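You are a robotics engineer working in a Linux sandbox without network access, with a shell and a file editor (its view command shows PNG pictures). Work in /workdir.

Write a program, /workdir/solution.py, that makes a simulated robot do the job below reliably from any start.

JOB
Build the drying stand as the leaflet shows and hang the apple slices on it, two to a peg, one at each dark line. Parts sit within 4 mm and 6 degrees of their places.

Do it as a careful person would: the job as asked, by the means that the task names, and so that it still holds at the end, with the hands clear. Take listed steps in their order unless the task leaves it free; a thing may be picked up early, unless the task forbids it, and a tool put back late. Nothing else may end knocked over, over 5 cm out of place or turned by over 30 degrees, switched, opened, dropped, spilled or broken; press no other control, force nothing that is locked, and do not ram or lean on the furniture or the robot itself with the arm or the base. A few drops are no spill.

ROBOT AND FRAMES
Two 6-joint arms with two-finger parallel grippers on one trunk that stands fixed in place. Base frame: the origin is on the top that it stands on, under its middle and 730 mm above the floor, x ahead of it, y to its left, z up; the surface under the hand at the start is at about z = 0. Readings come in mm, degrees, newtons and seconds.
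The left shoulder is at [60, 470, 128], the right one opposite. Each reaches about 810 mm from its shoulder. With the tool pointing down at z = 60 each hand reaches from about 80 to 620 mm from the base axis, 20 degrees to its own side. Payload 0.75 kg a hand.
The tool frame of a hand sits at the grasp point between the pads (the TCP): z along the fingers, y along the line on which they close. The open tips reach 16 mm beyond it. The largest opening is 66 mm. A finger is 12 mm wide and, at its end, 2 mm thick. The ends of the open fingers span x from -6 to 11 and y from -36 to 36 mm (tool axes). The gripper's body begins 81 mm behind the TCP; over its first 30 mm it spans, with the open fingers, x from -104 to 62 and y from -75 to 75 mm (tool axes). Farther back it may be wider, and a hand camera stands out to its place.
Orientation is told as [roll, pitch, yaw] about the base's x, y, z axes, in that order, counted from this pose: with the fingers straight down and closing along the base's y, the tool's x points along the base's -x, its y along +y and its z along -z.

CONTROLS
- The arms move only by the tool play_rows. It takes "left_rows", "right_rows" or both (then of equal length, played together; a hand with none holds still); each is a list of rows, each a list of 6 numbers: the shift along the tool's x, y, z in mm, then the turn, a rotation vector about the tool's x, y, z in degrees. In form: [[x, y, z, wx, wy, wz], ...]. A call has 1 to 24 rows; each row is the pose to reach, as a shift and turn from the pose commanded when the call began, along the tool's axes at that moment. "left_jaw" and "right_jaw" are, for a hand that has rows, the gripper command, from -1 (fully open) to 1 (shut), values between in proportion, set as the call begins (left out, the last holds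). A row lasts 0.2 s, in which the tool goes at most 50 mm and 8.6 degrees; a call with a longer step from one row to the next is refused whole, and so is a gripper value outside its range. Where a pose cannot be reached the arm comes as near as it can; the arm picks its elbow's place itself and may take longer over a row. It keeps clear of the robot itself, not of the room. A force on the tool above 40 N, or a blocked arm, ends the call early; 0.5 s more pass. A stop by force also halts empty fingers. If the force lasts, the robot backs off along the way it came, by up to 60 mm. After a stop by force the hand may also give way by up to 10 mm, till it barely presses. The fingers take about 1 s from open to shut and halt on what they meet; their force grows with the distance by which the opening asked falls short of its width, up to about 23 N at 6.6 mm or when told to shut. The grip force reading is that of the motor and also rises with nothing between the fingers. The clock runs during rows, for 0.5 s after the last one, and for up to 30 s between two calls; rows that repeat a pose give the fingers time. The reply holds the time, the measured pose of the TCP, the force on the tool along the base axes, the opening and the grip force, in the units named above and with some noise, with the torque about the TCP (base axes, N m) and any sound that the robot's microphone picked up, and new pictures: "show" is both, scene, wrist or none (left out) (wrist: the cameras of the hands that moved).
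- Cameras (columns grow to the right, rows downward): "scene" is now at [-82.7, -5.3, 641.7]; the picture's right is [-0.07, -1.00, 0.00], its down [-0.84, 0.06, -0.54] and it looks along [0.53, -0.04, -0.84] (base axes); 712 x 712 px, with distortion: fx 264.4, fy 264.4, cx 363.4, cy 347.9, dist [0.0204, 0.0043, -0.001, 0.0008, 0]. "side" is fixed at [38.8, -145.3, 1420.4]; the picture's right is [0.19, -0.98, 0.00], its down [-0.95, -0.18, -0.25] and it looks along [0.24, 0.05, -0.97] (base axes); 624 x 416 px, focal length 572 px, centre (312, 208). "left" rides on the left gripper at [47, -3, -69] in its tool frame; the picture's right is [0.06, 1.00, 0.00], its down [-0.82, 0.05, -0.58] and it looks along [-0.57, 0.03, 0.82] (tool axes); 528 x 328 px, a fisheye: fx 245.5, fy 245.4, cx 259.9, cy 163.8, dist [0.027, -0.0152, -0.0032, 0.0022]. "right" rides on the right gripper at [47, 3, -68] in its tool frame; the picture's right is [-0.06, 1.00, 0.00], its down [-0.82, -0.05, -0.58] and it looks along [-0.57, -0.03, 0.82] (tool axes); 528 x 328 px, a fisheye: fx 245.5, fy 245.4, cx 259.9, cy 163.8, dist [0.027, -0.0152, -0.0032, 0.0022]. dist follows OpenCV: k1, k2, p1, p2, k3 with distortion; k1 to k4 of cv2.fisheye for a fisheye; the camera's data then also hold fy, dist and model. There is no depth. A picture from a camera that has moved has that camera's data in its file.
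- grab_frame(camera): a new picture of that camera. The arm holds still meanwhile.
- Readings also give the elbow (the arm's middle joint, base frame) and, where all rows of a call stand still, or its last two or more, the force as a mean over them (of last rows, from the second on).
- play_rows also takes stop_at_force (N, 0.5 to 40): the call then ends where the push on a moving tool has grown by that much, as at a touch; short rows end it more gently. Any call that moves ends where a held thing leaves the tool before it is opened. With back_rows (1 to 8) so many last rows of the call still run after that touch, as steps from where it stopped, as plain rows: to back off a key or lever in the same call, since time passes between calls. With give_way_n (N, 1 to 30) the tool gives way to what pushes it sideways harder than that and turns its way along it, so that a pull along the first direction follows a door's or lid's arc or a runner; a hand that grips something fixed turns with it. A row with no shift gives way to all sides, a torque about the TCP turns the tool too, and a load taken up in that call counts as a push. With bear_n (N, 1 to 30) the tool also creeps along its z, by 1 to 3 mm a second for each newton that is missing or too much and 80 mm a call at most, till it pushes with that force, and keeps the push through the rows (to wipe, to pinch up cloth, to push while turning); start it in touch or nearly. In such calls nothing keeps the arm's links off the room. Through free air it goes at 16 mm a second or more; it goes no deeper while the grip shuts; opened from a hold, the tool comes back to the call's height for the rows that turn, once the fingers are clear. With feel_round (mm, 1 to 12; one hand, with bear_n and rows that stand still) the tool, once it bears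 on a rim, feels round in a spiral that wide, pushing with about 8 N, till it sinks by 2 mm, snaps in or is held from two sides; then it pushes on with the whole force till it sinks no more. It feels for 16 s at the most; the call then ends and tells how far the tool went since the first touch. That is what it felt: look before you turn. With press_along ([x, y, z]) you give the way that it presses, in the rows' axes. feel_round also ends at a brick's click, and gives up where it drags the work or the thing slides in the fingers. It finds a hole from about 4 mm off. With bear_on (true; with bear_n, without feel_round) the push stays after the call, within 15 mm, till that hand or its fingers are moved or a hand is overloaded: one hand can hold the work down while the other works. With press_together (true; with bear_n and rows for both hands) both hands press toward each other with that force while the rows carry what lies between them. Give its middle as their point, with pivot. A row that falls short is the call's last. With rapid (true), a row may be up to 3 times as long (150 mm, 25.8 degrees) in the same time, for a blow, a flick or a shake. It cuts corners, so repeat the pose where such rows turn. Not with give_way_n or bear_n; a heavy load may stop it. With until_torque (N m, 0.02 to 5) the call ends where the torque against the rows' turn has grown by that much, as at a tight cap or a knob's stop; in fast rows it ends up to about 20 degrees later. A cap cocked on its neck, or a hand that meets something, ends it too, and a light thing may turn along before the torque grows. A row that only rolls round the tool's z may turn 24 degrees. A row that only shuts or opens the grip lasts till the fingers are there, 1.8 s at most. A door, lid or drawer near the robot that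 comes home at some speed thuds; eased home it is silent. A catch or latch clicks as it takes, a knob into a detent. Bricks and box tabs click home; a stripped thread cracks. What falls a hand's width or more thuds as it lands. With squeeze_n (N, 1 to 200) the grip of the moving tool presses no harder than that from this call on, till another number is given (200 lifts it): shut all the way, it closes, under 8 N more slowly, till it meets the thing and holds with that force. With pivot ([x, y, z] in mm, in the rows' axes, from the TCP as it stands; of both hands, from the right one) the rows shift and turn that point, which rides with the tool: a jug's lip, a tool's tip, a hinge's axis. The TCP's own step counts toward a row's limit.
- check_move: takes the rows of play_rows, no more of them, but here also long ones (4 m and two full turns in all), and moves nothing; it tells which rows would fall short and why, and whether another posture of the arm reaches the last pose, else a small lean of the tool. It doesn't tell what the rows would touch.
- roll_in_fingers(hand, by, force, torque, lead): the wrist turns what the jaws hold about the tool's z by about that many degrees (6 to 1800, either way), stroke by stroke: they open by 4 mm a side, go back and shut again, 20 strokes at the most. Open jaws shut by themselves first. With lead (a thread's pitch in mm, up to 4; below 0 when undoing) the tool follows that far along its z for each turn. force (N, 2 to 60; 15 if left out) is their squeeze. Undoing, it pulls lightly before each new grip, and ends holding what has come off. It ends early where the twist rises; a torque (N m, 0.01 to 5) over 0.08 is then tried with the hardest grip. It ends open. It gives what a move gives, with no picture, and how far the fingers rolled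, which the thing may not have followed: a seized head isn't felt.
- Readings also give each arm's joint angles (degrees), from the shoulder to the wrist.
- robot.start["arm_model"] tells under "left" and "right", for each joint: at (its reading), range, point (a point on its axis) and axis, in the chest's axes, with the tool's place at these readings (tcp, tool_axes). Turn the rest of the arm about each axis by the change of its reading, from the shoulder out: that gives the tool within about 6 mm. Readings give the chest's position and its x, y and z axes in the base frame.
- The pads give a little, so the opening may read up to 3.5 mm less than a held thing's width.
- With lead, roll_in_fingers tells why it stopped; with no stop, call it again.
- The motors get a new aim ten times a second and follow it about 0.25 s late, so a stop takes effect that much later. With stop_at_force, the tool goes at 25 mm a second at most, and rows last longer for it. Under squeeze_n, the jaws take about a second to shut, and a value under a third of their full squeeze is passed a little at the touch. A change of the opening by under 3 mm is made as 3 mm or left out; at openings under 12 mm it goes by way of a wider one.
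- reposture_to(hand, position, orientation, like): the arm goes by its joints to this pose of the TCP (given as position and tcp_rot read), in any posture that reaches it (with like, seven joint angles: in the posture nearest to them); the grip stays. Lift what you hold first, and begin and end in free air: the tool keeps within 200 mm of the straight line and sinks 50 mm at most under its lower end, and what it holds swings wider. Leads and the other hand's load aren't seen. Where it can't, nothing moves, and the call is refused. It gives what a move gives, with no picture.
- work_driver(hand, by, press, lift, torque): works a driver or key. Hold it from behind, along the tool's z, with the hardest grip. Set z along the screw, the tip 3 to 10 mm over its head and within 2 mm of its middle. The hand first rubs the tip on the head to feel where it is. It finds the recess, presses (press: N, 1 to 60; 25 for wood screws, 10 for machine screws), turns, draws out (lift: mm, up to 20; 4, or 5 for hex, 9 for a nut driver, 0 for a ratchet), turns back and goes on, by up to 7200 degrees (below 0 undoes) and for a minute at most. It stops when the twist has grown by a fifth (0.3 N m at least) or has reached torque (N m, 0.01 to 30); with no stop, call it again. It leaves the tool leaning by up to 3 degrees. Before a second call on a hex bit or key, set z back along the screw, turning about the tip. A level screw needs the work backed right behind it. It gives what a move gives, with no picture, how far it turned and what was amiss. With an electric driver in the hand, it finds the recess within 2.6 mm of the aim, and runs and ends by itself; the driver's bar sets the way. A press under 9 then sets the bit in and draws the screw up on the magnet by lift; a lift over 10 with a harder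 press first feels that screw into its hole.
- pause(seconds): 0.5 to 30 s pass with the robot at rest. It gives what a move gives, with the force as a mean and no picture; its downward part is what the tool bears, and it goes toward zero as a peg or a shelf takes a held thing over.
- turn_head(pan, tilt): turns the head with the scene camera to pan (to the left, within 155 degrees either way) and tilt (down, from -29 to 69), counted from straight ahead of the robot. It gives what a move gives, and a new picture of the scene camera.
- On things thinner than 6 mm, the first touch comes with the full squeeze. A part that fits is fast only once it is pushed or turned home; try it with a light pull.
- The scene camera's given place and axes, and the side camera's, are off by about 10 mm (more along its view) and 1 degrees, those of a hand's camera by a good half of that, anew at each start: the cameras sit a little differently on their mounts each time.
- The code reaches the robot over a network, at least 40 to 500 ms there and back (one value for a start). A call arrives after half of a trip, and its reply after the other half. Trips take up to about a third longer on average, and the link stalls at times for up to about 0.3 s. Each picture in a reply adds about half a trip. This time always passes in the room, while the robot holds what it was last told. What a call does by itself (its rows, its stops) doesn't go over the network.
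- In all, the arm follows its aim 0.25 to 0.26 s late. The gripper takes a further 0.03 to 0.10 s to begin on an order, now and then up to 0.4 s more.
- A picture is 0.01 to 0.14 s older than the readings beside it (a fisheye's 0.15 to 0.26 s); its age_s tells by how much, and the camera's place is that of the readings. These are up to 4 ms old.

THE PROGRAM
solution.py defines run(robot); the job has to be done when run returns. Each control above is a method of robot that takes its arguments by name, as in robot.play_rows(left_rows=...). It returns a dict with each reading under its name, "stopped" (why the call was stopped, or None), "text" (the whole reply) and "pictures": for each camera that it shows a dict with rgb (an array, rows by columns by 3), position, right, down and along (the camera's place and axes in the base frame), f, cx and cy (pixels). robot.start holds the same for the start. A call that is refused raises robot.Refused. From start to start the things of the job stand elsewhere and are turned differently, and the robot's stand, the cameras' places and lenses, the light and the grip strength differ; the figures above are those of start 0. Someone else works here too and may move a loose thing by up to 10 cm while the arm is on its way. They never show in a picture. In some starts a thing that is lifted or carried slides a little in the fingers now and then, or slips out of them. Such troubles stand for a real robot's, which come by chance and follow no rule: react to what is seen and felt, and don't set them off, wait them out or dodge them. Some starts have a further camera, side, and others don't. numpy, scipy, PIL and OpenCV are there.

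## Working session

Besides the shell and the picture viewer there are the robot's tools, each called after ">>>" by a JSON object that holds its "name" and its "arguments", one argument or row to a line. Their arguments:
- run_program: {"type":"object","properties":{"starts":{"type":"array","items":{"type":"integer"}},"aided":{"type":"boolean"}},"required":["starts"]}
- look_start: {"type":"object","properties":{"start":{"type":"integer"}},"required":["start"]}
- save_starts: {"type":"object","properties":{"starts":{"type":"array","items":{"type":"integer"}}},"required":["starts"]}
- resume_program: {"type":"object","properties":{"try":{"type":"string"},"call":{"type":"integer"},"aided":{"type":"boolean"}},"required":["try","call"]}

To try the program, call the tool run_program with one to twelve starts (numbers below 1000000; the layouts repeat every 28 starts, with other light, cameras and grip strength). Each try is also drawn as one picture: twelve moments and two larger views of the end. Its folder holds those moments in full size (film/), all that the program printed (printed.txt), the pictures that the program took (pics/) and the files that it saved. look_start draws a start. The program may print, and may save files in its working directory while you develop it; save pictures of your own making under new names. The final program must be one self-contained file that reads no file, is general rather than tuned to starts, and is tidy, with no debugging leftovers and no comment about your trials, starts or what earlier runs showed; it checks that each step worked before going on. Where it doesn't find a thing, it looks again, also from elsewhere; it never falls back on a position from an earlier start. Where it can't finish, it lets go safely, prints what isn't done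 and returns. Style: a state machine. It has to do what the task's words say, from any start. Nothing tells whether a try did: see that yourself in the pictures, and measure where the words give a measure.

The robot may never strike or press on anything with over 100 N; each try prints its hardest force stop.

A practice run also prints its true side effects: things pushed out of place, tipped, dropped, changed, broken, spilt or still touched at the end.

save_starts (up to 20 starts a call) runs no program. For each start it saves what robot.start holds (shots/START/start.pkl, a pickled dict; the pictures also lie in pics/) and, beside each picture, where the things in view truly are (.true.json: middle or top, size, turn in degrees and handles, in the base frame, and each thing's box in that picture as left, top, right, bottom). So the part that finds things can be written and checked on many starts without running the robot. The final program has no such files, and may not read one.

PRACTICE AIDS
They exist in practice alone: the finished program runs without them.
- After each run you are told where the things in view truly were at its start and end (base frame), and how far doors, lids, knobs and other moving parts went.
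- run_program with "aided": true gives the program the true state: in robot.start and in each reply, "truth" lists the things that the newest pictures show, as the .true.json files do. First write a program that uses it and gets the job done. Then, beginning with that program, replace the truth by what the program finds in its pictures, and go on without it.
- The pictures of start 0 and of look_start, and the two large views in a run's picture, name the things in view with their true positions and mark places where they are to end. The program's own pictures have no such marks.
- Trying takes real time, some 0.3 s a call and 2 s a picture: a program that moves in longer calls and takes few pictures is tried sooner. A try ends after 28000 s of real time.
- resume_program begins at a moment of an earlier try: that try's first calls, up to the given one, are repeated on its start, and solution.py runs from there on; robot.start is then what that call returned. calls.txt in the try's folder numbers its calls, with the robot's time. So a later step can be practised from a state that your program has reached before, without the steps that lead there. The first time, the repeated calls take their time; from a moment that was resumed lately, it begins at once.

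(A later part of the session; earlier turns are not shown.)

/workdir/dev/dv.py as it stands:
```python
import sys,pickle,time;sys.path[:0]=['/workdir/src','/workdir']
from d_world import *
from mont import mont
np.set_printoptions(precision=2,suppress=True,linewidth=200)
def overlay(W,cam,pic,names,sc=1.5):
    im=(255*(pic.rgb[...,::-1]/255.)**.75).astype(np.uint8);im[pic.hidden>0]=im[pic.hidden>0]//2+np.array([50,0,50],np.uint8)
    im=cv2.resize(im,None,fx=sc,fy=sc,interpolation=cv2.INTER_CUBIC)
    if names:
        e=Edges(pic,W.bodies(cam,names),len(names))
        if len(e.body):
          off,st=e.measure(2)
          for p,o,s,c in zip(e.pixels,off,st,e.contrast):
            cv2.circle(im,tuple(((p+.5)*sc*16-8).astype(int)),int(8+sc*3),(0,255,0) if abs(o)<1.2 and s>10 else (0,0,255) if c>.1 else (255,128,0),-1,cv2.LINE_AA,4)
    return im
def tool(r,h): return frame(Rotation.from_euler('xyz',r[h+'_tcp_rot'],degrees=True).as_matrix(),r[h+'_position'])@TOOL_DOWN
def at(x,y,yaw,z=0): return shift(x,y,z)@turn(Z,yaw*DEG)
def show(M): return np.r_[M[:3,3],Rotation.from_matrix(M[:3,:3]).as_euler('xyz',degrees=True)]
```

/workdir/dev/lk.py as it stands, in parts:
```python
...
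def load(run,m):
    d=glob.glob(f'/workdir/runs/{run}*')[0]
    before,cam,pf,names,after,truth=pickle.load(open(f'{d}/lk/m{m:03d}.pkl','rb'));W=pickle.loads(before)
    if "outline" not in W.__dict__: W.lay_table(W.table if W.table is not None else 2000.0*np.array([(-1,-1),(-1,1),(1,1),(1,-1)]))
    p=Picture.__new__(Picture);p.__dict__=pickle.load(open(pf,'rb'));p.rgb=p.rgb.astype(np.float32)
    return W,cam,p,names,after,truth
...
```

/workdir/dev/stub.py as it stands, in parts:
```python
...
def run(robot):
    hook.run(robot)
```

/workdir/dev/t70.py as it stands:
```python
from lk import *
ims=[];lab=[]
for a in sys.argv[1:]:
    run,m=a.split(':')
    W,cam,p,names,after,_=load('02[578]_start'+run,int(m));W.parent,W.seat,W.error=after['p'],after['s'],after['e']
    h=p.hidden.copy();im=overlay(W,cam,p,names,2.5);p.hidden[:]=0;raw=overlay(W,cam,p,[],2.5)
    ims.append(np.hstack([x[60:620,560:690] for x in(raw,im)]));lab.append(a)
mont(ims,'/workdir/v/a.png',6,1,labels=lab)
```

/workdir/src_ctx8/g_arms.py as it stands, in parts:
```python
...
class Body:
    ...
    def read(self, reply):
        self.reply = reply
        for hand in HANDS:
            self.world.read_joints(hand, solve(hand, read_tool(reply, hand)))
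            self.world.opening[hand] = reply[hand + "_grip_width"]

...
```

```bash
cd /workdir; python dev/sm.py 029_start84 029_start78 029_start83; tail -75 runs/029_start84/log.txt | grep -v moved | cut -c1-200
```

```text
# 029_start78

c23 s L>R lp23,p13,p2,p-0, [ 0. 0. -0.8 0. 0.5 0.2]
c75 f R lp20,p2,p0, [ 0.3 0.2 -0.1 -0.2 0.2 0.2]
c111 h4 R lp21,23, WITHDRAW41, lp12,p9,3,p2,p1, [-0.1 -1.6 -0. 0.9 0. -0.8]
c165 h3 R lp11,p5,p0, [-0.1 -0.6 -0. 1.5 0. -1.9]
c201 h2 L>R lp20,19,p13,p9,p3,p3, [ 0.2 -2.1 -0.1 2. -0. 0.4]
c261 h1 L>R lp20,16,p14,9,p4,p0, [-0.1 -0.4 -0. 1.6 -0. -0.1] INSPECT CHECK [ 0.3 -2.4 -0.1 1.5 -0. 0.5] [ 0.1 -2.1 -0. 1.7 0. 0.7]
c332 ADJUST h2 2,p0, [ 0.2 -0.4 -0. 1.7 -0. -0. ] INSPECT
c354 i2 R lt68,6, [ 0.5 0.3 0. 0.4 -0. 0.1]
c386 i4 R lt70,7, [ 0.1 0.4 0. 0.9 0. -0. ]
c417 i1 R lt75, WITHDRAW100, lt80, WITHDRAW91, lt71,6, [-0.1 1.6 -0.1 -0.2 0. 0.1]
c470 i3 R lt70,6, [-0.2 -1.6 -0.1 0.8 0. 0.6]
c504 o2 R lt24,7, [-0.1 1.1 -0.1 0.1 0. 0.4]
c534 o4 R lt23,6, [-0.6 -1.2 -0.2 0.1 -0. 0.4]
c565 o1 R lt24,6, [-0.5 0.5 -0.1 0.6 0. 0.3]
c595 o3 R lt24,5, [ 0.1 0.2 -0. 0.3 0. 0.3] INSPECT
   !! undone []
   
# 029_start83

c23 s L lp20,p5,p-1, [ 0. -0.2 -0.9 -0.1 0.3 -0.3]
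c54 f R
   !! Trouble in BRING: the right arm was stopped: stopped in row 5 (right hand): the held thing left the tool; the commanded pose is now the measured one
    RECOVER SEEK
c85 f R lp20,p8,p-1, [ 0.1 0.1 0.2 -0. 0.1 -0. ]
c117 h1 L lp16,p11,p9,5,p0, [ 0. -0.6 0. 1.3 -0. 0.9]
c155 h2 L lp15,p9,p2,p0, [-0. -0.5 0. 1.7 -0. -0.3]
c187 h3 L lp16,p14,8,p1, [-0. -1. -0. 1.2 0. -1. ]
c222 h4 L lp14,p6,p0, [ 0.1 -0. 0.1 2.1 -0. 2. ] INSPECT
c262 i3 R lt67,6, [ 0.1 -1.9 -0.1 -0.2 0. -0.8]
c297 i1 R lt69,6, [-0.1 -0. -0. -0. 0. -0.1]
c328 i4 R lt68,6, [-1.1 -1.5 0. 1. 0. -0.1]
c361 i2 R lt69,6, [-0.6 0.4 -0. 0.7 -0. 0.1]
c394 o3 R lt23,4, [-0.4 0.6 -0. -1.3 0. 0.4]
c426 o1 R lt24,5, [-0.2 -0.1 0.2 -0.1 0. -1.3]
c461 o4 R lt23,5, [ 0.3 1.3 -0. -0.9 0. -0.3]
c494 o2 R lt23,7, [ 0.5 -0.8 -0.1 -0.5 0. 0.7] INSPECT CHECK [ 0. -1.9 -0. 3.5 0. -0. ] CHECK [ 0.1 -1.3 -0. 1.7 0. 1.7] CHECK [-0.6 -0.8 -0.4 -0.2 -0. 0.1] [-0. -0.9 -0.5 -0.6 0. -0. ] CHECK [-0.8 1. -0.3 -0. -0. 1. ] CHECK [ 0. 1. -0.6 -0.2 0. -0.6]
   !! undone []
   
# 029_start84

c23 s L>R lp31,24,p14,p3,p-2, [-0.1 -0.2 -1.8 -0. -1. -0.3]
c82 f R lp28,17,p2,p-1, [ 0. -0.2 -0.3 0.3 0.2 0.1]
c118 h1 R lp22,21,p14,p8,p4,p2,p1, [-0. -0.4 0. 0.1 -0. 0. ]
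c159 h2 R lp16,p8,p2,p1, [-0. -0.8 0. 0.8 0. 1.2]
c196 h3 L lp16,p8,p0, [-0.1 -0.9 -0. 0.1 0. -1.3]
c230 h4 L lp20,14,p10,p4,p1, [-0.1 -0.7 -0. 1.2 -0. 0.4] INSPECT
c279 i3 R lt69,6, [-0. 0.5 -0.1 -0.1 0. 0.2]
c313 i1 R lt68,3, [-0.1 0.1 -0.1 0.5 0. -0.8]
c347 i4 R lt71,7, [-0.2 -0.1 -0. 0.5 0. 0.1]
c382 i2 R lt69,5, [-0. 0.2 -0. 0.7 0. -1.7]
c420 o3 R lt22,4, [-0.4 0.7 0.1 0.2 0. 0. ]
c452 o1 R lt
   !! Trouble in THREAD: the slice2 is not where it should be <m290 c476 r s2:0.39>
    RECOVER WITHDRAW53, lt
   !! Trouble in THREAD: the slice2 is not where it should be <m302 c491 r s2:0.32>
    RECOVER WITHDRAW
   !! Trouble in WITHDRAW: the slice2 is not where it should be <m305 c498 r s2:0.53>
    RECOVER PUT_DOWN
   !! Trouble in PUT_DOWN: the rack is not where it should be <m309 c508 r rack:0.06 s3:0.94 s7:0.69>
    RECOVERR lt
   !! Trouble in THREAD: the slice2 is not where it should be <m325 c528 r s2:0.32>
    RECOVER WITHDRAW
   !! Trouble in WITHDRAW: the slice2 is not where it should be <m328 c535 r s2:0.51>
    RECOVER PUT_DOWN
   !! Trouble in PUT_DOWN: the rack is not where it should be <m332 c546 r rack:0.40 s3:0.86>
    RECOVERR lt
   !! Trouble in THREAD: the slice2 is not where it should be <m348 c566 r s2:0.33>
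    RECOVER WITHDRAW
   !! Trouble in WITHDRAW: the right arm can't reach there
    RECOVER WITHDRAW [ 0.6 -18. -0.3 1.1 0. 8.4] CHECK [-0.1 -1.5 -0.1 2.5 -0. -1.5] CHECK [-0.1 -1.5 -0. 2.3 0. -1.5] CHECK [ 1.5 -12.3 0.4 5. -0. 8.5] [ 1.1 -11.5 -0. 6.1 -0. 7.8] [ 1.2 -11.2 -0.2 5.3 -0. 8.2]
c592 ADJUST o1 
c592 o4 R lt23,7, [ 0.3 1.1 -0.1 -1. 0. 0.3]
c625 o2 R lt24,3, [-0.1 -1.6 0. -0.1 0. -0. ] INSPECT CHECK [-0.1 -0.9 0.1 2.5 0. -1.9] CHECK [ 0.1 -2.2 -0.1 3.6 0. 0.9] [ 0.1 -1.9 -0.1 3.8 -0. 1.1] CHECK [-0.2 -0.7 0. 2. -0. -2.1] [-0.2 -1. -0.1 2.6 -0. -2.2] CHECK [-1.1 -0.4 0. -1.1 0. 1. ] CHECK [-1.1 -0.3 0. 0.1 0. -0.6] CHECK [ -0.2 -19.1 -0.1 0.9 -0. 8.8] [ 0.2 -18.3 -0. -0.2 0. 9.7] [ 0.3 -18.1 0. -0.4 0. 9.8]
c690 ADJUST o1 
   !! undone ['outer line of peg 1']
   
== c677 t1466 real1737 CHOOSE peg1 hole 3 None
== c677 t1466 real1737 CHECK peg1 hole 3 None
   m416 c680 r foot:0.91 mast:0.82 bar:0.88 p0:0.89 s5:0.88 s7:1.00 p1:0.84 s4:0.90 s6:0.92 p2:0.79 s1:0.96 s3:0.74 p3:1.00 s2:0.90
seated [-1.1 -0.4  0.  -1.1  0.   1. ]
== c680 t1477 real1745 CHOOSE slice4 inner line of peg 3 None
== c680 t1477 real1745 CHECK slice4 inner line of peg 3 None
   m417 c682 r foot:0.91 mast:0.91 bar:0.90 p1:0.73 p2:0.56 s1:0.55 s3:0.91 p3:0.95 s0:0.73 s2:0.85
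   m418 c682 r foot:0.93 mast:0.91 bar:0.90 p1:0.73 p2:0.57 s1:0.70 s3:0.90 p3:0.95 s0:0.91 s2:0.85
seated [-1.1 -0.3  0.   0.1  0.  -0.6]
== c682 t1482 real1750 CHOOSE slice0 inner line of peg 1 None
== c682 t1482 real1750 CHECK slice0 inner line of peg 1 None
   m419 c684 r foot:0.81 mast:0.67 bar:0.93 p2:0.77 s1:0.84 s3:0.90 p3:0.84 s0:1.00 s2:0.00
   m420 c684 r foot:0.81 mast:0.66 bar:0.93 p2:0.78 s1:0.82 s3:1.00 p3:0.82 s0:1.00 s2:0.00
   m421 c684 r foot:0.81 mast:0.66 bar:0.94 p2:0.77 s1:0.85 s3:1.00 p3:0.80 s0:1.00 s2:0.00
   m422 c684 r s2:0.79
   m423 c684 r s2:0.00
   m424 c684 r s2:0.00
   m425 c684 r s2:0.00
   m426 c684 r s2:0.00
   m427 c684 r s2:0.00
   m428 c684 r s2:0.00
   m429 c684 r s2:0.00
   m430 c684 r s2:0.78
   m431 c684 r s2:0.66
   m432 c684 r s2:0.64
   m433 c684 r s2:0.77
   m434 c684 r s2:0.81
   m435 c684 r s2:0.00
seated [ -0.2 -19.1  -0.1   0.9  -0.    8.8]
   m436 c688 r foot:0.69 mast:0.86 bar:0.97 p1:0.92 s4:0.76 s6:0.80 p2:0.66 s1:0.96 s3:0.85 p3:0.52 s0:0.81 s2:0.07
   m437 c688 r foot:0.71 mast:0.81 bar:0.95 p1:0.95 s4:0.77 s6:0.80 p2:0.67 s1:0.95 s3:0.86 p3:0.68 s0:0.89 s2:0.02
   m438 c688 r foot:0.71 mast:0.78 bar:0.96 p1:0.92 s4:0.78 s6:0.80 p2:0.72 s1:0.96 s3:0.85 p3:0.61 s0:0.83 s2:0.00
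   m439 c688 r s2:0.68
   m440 c688 r s2:0.00
   m441 c688 r s2:0.00
   m442 c688 r s2:0.00
   m443 c688 r s2:0.00
   m444 c688 r s2:0.00
   m445 c688 r s2:0.01
   m446 c688 r s2:0.00
   m447 c688 r s2:0.82
   m448 c688 r s2:0.81
   m449 c688 r s2:0.80
   m450 c688 r s2:0.77
   m451 c688 r s2:0.78
   m452 c688 r s2:0.79
seated [  0.2 -18.3  -0.   -0.2   0.    9.7]
   m453 c690 r foot:0.72 mast:0.85 bar:0.90 p1:0.89 s4:0.85 s6:0.84 p2:0.68 s1:0.93 s3:0.85 p3:0.49 s0:0.88 s2:0.02
   m454 c690 r foot:0.71 mast:0.86 bar:0.91 p1:0.89 s4:0.85 s6:0.84 p2:0.69 s1:0.91 s3:0.83 p3:0.54 s0:0.90 s2:0.04
   m455 c690 r foot:0.71 mast:0.80 bar:0.91 p1:0.90 s4:0.85 s6:0.84 p2:0.72 s1:0.93 s3:0.84 p3:0.53 s0:0.93 s2:0.07
   m456 c690 r s2:0.73
   m457 c690 r s2:0.00
   m458 c690 r s2:0.00
   m459 c690 r s2:0.00
   m460 c690 r s2:0.00
   m461 c690 r s2:0.00
   m462 c690 r s2:0.01
   m463 c690 r s2:0.02
   m464 c690 r s2:0.90
   m465 c690 r s2:0.90
   m466 c690 r s2:0.88
   m467 c690 r s2:0.87
   m468 c690 r s2:0.86
   m469 c690 r s2:0.86
seated [  0.3 -18.1   0.   -0.4   0.    9.8]
== c690 t1504 real1774 ADJUST slice2 outer line of peg 1 None
== c690 t1504 real1774 CHOOSE slice2 outer line of peg 1 None
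== c690 t1504 real1774 FINISH slice2 outer line of peg 2 None
undone ['outer line of peg 1']
```

```bash
cd /workdir/dev; grep -n "m28[0-9] \|m29[0-9] \|m30[0-9] \|^push\|Trouble\|^== c4[5-9]\|^     \[" ../runs/029_start84/log.txt | awk -F: '$1>470 && $1<600' | cut -c1-170 | sed -n 1,200p | grep -A60 "c452" | head -70; python lk.py 029_start84 1.5 2 286 289r 290 302
```

```text
597:== c452 t990 real1206 CHOOSE slice6 outer line of peg 3 None
598:== c452 t990 real1206 PICK slice6 outer line of peg 1 None
```

View /workdir/v/a.png

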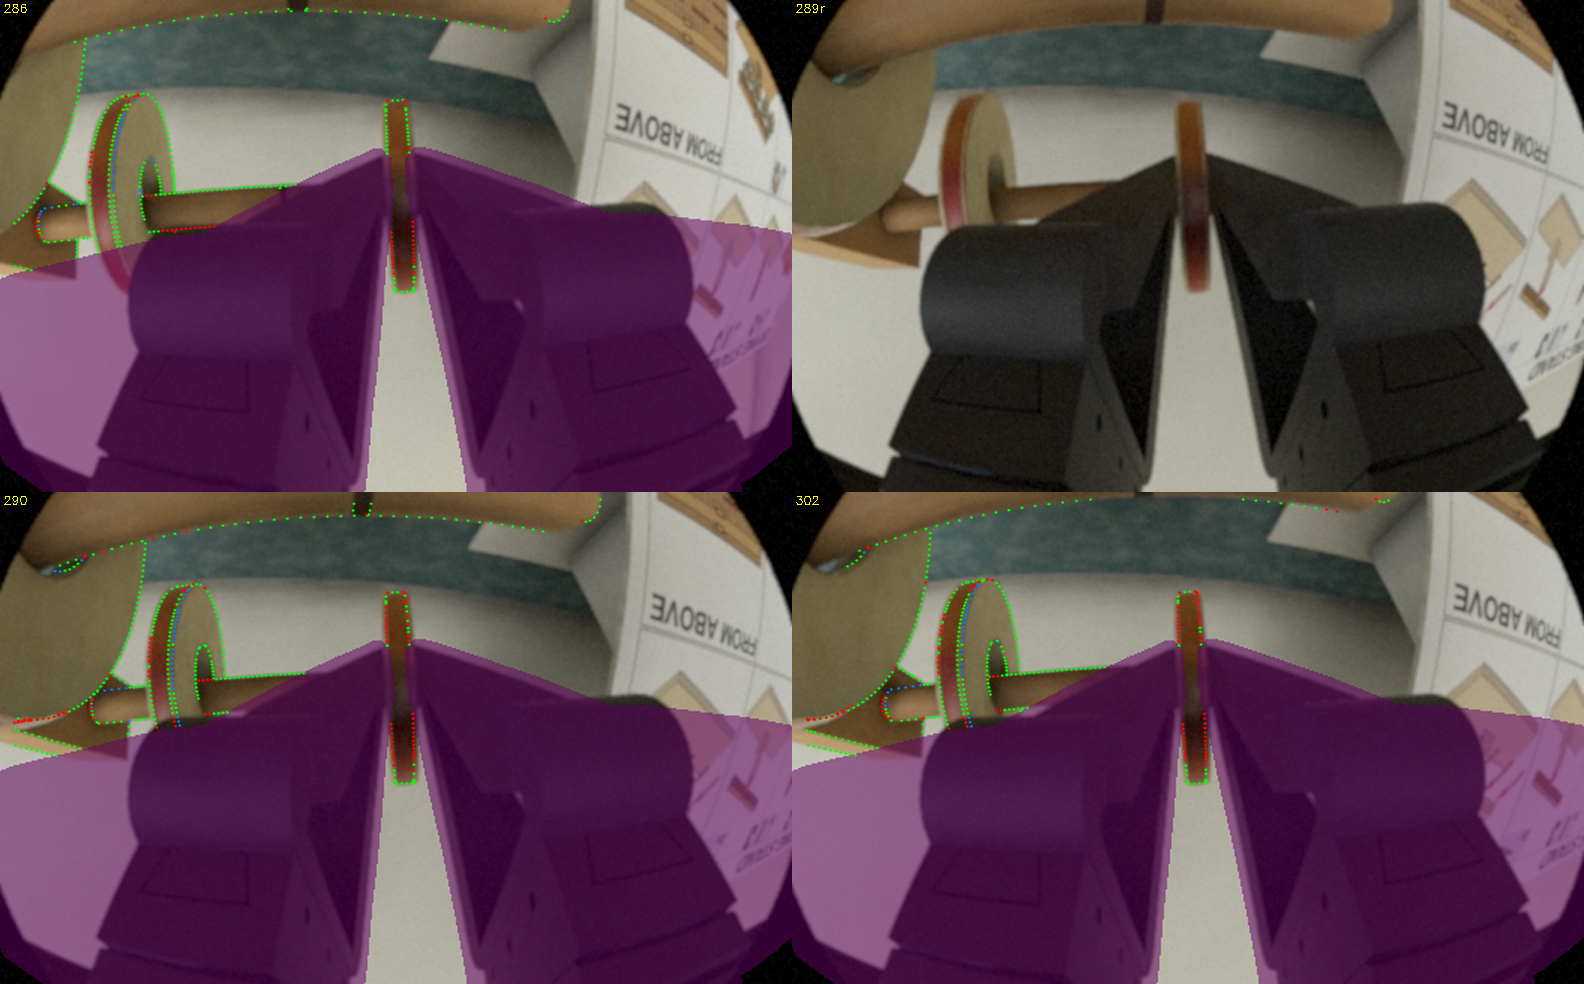

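```bash
cd /workdir/dev; awk '/^== c417 .*PICK/,/^== c470/' ../runs/029_start78/log.txt | cut -c1-190 | head -60; sed -i 's/02\[578\]_start/02[5789]_start/' t70.py; python - <<'EOF'
import re
s=open('t70.py').read().replace("load('02[5789]_start'+run","load(run[:3]+'_start'+run[3:]").replace("[60:620,560:690]","[100:560,590:730]")
open('t70.py','w').write(s)
EOF
python t70.py 02984:286 02984:290 02984:305 02558:263 02558:338 02767:329 02873:297 02877:321 02883:700 02875:234
```

```text
== c417 t928 real1116 PICK slice7 inner line of peg 1 None
      c419 r moved 338.1 miss 1.64 mm 0.32 deg [-0.04  0.45 -0.35 -0.17  0.13  0.18] [-1  1  1 -1 -1  1]
   m244 c420 r rack:0.78 s0:0.93 s1:0.92 s2:0.89 s4:0.98 s5:0.97 s6:0.97
      c421 r moved 34.3 miss 1.13 mm 0.15 deg [-0.05 -0.14 -0.14  0.04  0.16 -0.03] [-1  1  1 -1 -1  1]
   m245 c422 r rack:0.89 s0:0.94 s1:0.91 s2:0.94 s4:0.93 s5:1.00 s6:1.00
      c423 r moved 17.0 miss 1.56 mm 0.46 deg [ 0.06 -0.02 -0.07  0.46  0.17 -0.35] [-1  1  1 -1 -1  1]
      c424 r moved 9.0 miss 1.14 mm 0.29 deg [ 0.07 -0.27  0.3  -0.18 -0.09  0.33] [-1  1  1 -1 -1  1]
      c428 r moved 43.2 miss 3.20 mm 0.35 deg [ 0.08 -0.53  0.76  0.12 -0.47  0.31] [ 0 -1 -1  1  1 -1]
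   m246 c429 r s2:0.97
== c429 t953 real1143 DECIDE slice2 inner line of peg 1 right
== c429 t953 real1143 BRING slice2 inner line of peg 1 right
      c431 r moved 157.2 miss 2.10 mm 0.31 deg [ 0.03  0.23 -0.41 -0.3   0.08  0.09] [-1  1 -1  1 -1 -1]
   m247 c432 r foot:0.99 bar:0.96 p0:0.95 s3:0.00
   m248 c432 r s2:0.91
== c432 t963 real1156 LINE_UP slice2 inner line of peg 1 right
      c433 r moved 7.8 miss 1.56 mm 0.35 deg [ 0.05 -0.1  -0.    0.22  0.27 -0.2 ] [ 1 -1 -1 -1  1  1]
   m249 c434 r foot:0.97 bar:0.97 p0:0.94
   m250 c434 r s2:0.90
   m251 c437 r foot:0.94 bar:0.97 p0:0.93 p2:1.00 p3:1.00
   m252 c437 r s2:0.87
== c438 t971 real1167 THREAD slice2 inner line of peg 1 right
push [  0.3 -82.6   6.1   0.2  -0.2  -0.4]
      c439 r moved 12.8 miss 1.45 mm 0.35 deg [ 0.04 -0.22  0.35 -0.17 -0.16  0.37] [ 1  1 -1 -1  1  1]
   m253 c440 r foot:0.98 bar:1.00 p0:0.94 p2:0.71 p3:1.00
   m254 c440 r s2:0.85
     [  1.6 -75.3   1.4   1.9  -0.3   0.9] [-2.3, -2.1, -1.5]
== c440 t974 real1174 WITHDRAW slice2 inner line of peg 1 right
   m255 c443 r foot:0.97 bar:1.00 p0:0.93
   m256 c443 r s2:0.87
     [   2.1 -100.     3.7    0.2   -0.     1.3] [4.1, 3.9, 0.0]
== c443 t980 real1183 LINE_UP slice2 inner line of peg 1 right
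      c444 r moved 6.7 miss 1.21 mm 0.16 deg [-0.2  -0.07  0.04 -0.03  0.06 -0.35] [ 1 -1 -1 -1  1  1]
   m257 c445 r foot:0.96 bar:0.97 p0:0.93
   m258 c445 r s2:0.89
   m259 c448 r foot:0.95 bar:0.97 p0:0.93 p2:1.00 p3:1.00
   m260 c448 r s2:0.85
== c449 t988 real1194 THREAD slice2 inner line of peg 1 right
push [ -0.2 -83.3   6.7  -0.1   0.1  -0.1]
      c450 r moved 9.3 miss 5.28 mm 0.91 deg [-0.73  0.06 -0.02 -0.38  0.31  0.09] [ 1  1 -1  0 -1  1]
   m261 c451 r foot:0.98 bar:0.94 p0:0.93 p2:0.92 p3:1.00
   m262 c451 r s2:0.84
     [  0.  -79.7   4.2   0.4   0.4  -1.6] [-3.4, -5.9, -1.6]
== c451 t992 real1201 WITHDRAW slice2 inner line of peg 1 right
   m263 c454 r foot:0.97 bar:0.94 p0:0.95 s3:0.00
   m264 c454 r s2:0.89
     [ -2.9 -90.6   9.5  -1.7  -0.5  -2.7] [4.2, 3.1, 1.0]
== c454 t997 real1210 LINE_UP slice2 inner line of peg 1 right
      c455 r moved 4.3 miss 3.92 mm 0.67 deg [ 0.47 -0.13 -0.03  0.38 -0.21 -0.02] [-1  1  1  1 -1 -1]
   m265 c456 r foot:0.98 bar:0.96 p0:0.95 p2:1.00 p3:1.00
   m266 c456 r s2:0.91
   m267 c459 r foot:0.97 bar:0.95 p0:0.93 p2:1.00 p3:1.00
   m268 c459 r s2:0.95
== c460 t1006 real1222 THREAD slice2 inner line of peg 1 right
push [  0.  -83.3   5.4  -0.2   0.3  -0. ]
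      c461 r moved 14.0 miss 0.69 mm 0.52 deg [ 0.07  0.37 -0.26 -0.12  0.37  0.22] [ 1  1 -1  0 -1  1]
   m269 c462 r foot:0.99 bar:0.98 p0:0.93 p2:1.00 p3:0.96
   m270 c462 r s2:0.92
     [  2.8 -70.6   1.9   1.4   0.3   1.3] [-2.0, -2.8, -1.4]
      c463 r moved 64.0 miss 1.74 mm 0.27 deg [-0.09  0.14 -0.2  -0.27  0.02 -0.03] [ 1  1 -1 -1  1  1]
   m271 c464 r foot:1.00 bar:0.98 p0:0.91 s3:0.87 p2:0.80 p3:0.97 s7:0.95
```

View /workdir/v/a.png

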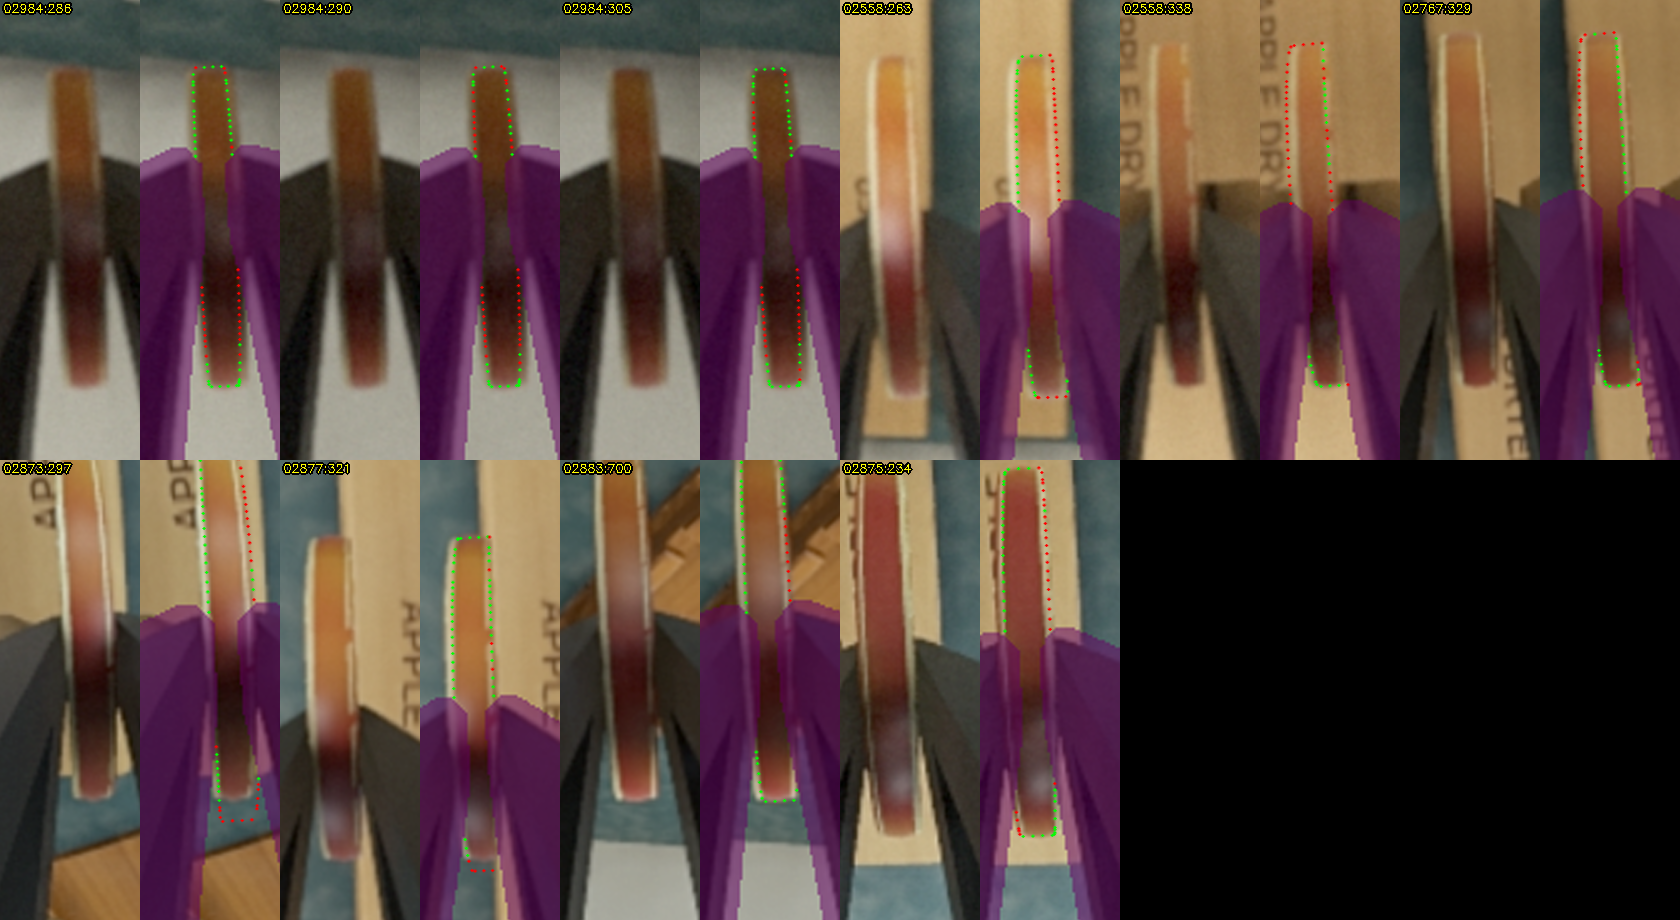

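```bash
cd /workdir; wc -l src/*.py; ls dev | head -150
```

```text
   165 src/a_geometry.py
   317 src/b_shapes.py
   220 src/c_vision.py
   216 src/d_world.py
   170 src/e_search.py
    91 src/f_plan.py
   167 src/g_arms.py
   229 src/h_grips.py
   669 src/i_job.py
  2244 total
__pycache__
base.py
build.py
built_026.py
cache0.pkl
cache1.pkl
cache10.pkl
cache11.pkl
cache12.pkl
cache13.pkl
cache14.pkl
cache15.pkl
cache16.pkl
cache17.pkl
cache18.pkl
cache19.pkl
cache2.pkl
cache20.pkl
cache21.pkl
cache22.pkl
cache23.pkl
cache24.pkl
cache25.pkl
cache26.pkl
cache27.pkl
cache3.pkl
cache4.pkl
cache5.pkl
cache6.pkl
cache7.pkl
cache8.pkl
cache9.pkl
ck.py
d1.txt
d2.txt
dry.py
dv.py
ed.py
exp2.py
exp3.py
exp_peg.py
hook.py
lay.py
lk.py
res.py
rg.py
slid.py
sm.py
stub.py
sv.py
t1.py
t10.py
t11.py
t12.py
t13.py
t14.py
t15.py
t16.py
t17.py
t18.py
t19.py
t2.py
t20.py
t21.py
t22.py
t22b.py
t3.py
t30.py
t31.py
t4.py
t40.py
t5.py
t50.py
t51.py
t52.py
t53.py
t54.py
t55.py
t56.py
t57.py
t58.py
t59.py
t6.py
t60.py
t61.py
t62.py
t63.py
t64.py
t65.py
t66.py
t67.py
t68.py
t69.py
t7.py
t70.py
t71.py
t72.py
t73.py
t74.py
t75.py
t8.py
t9.py
vis.py
```

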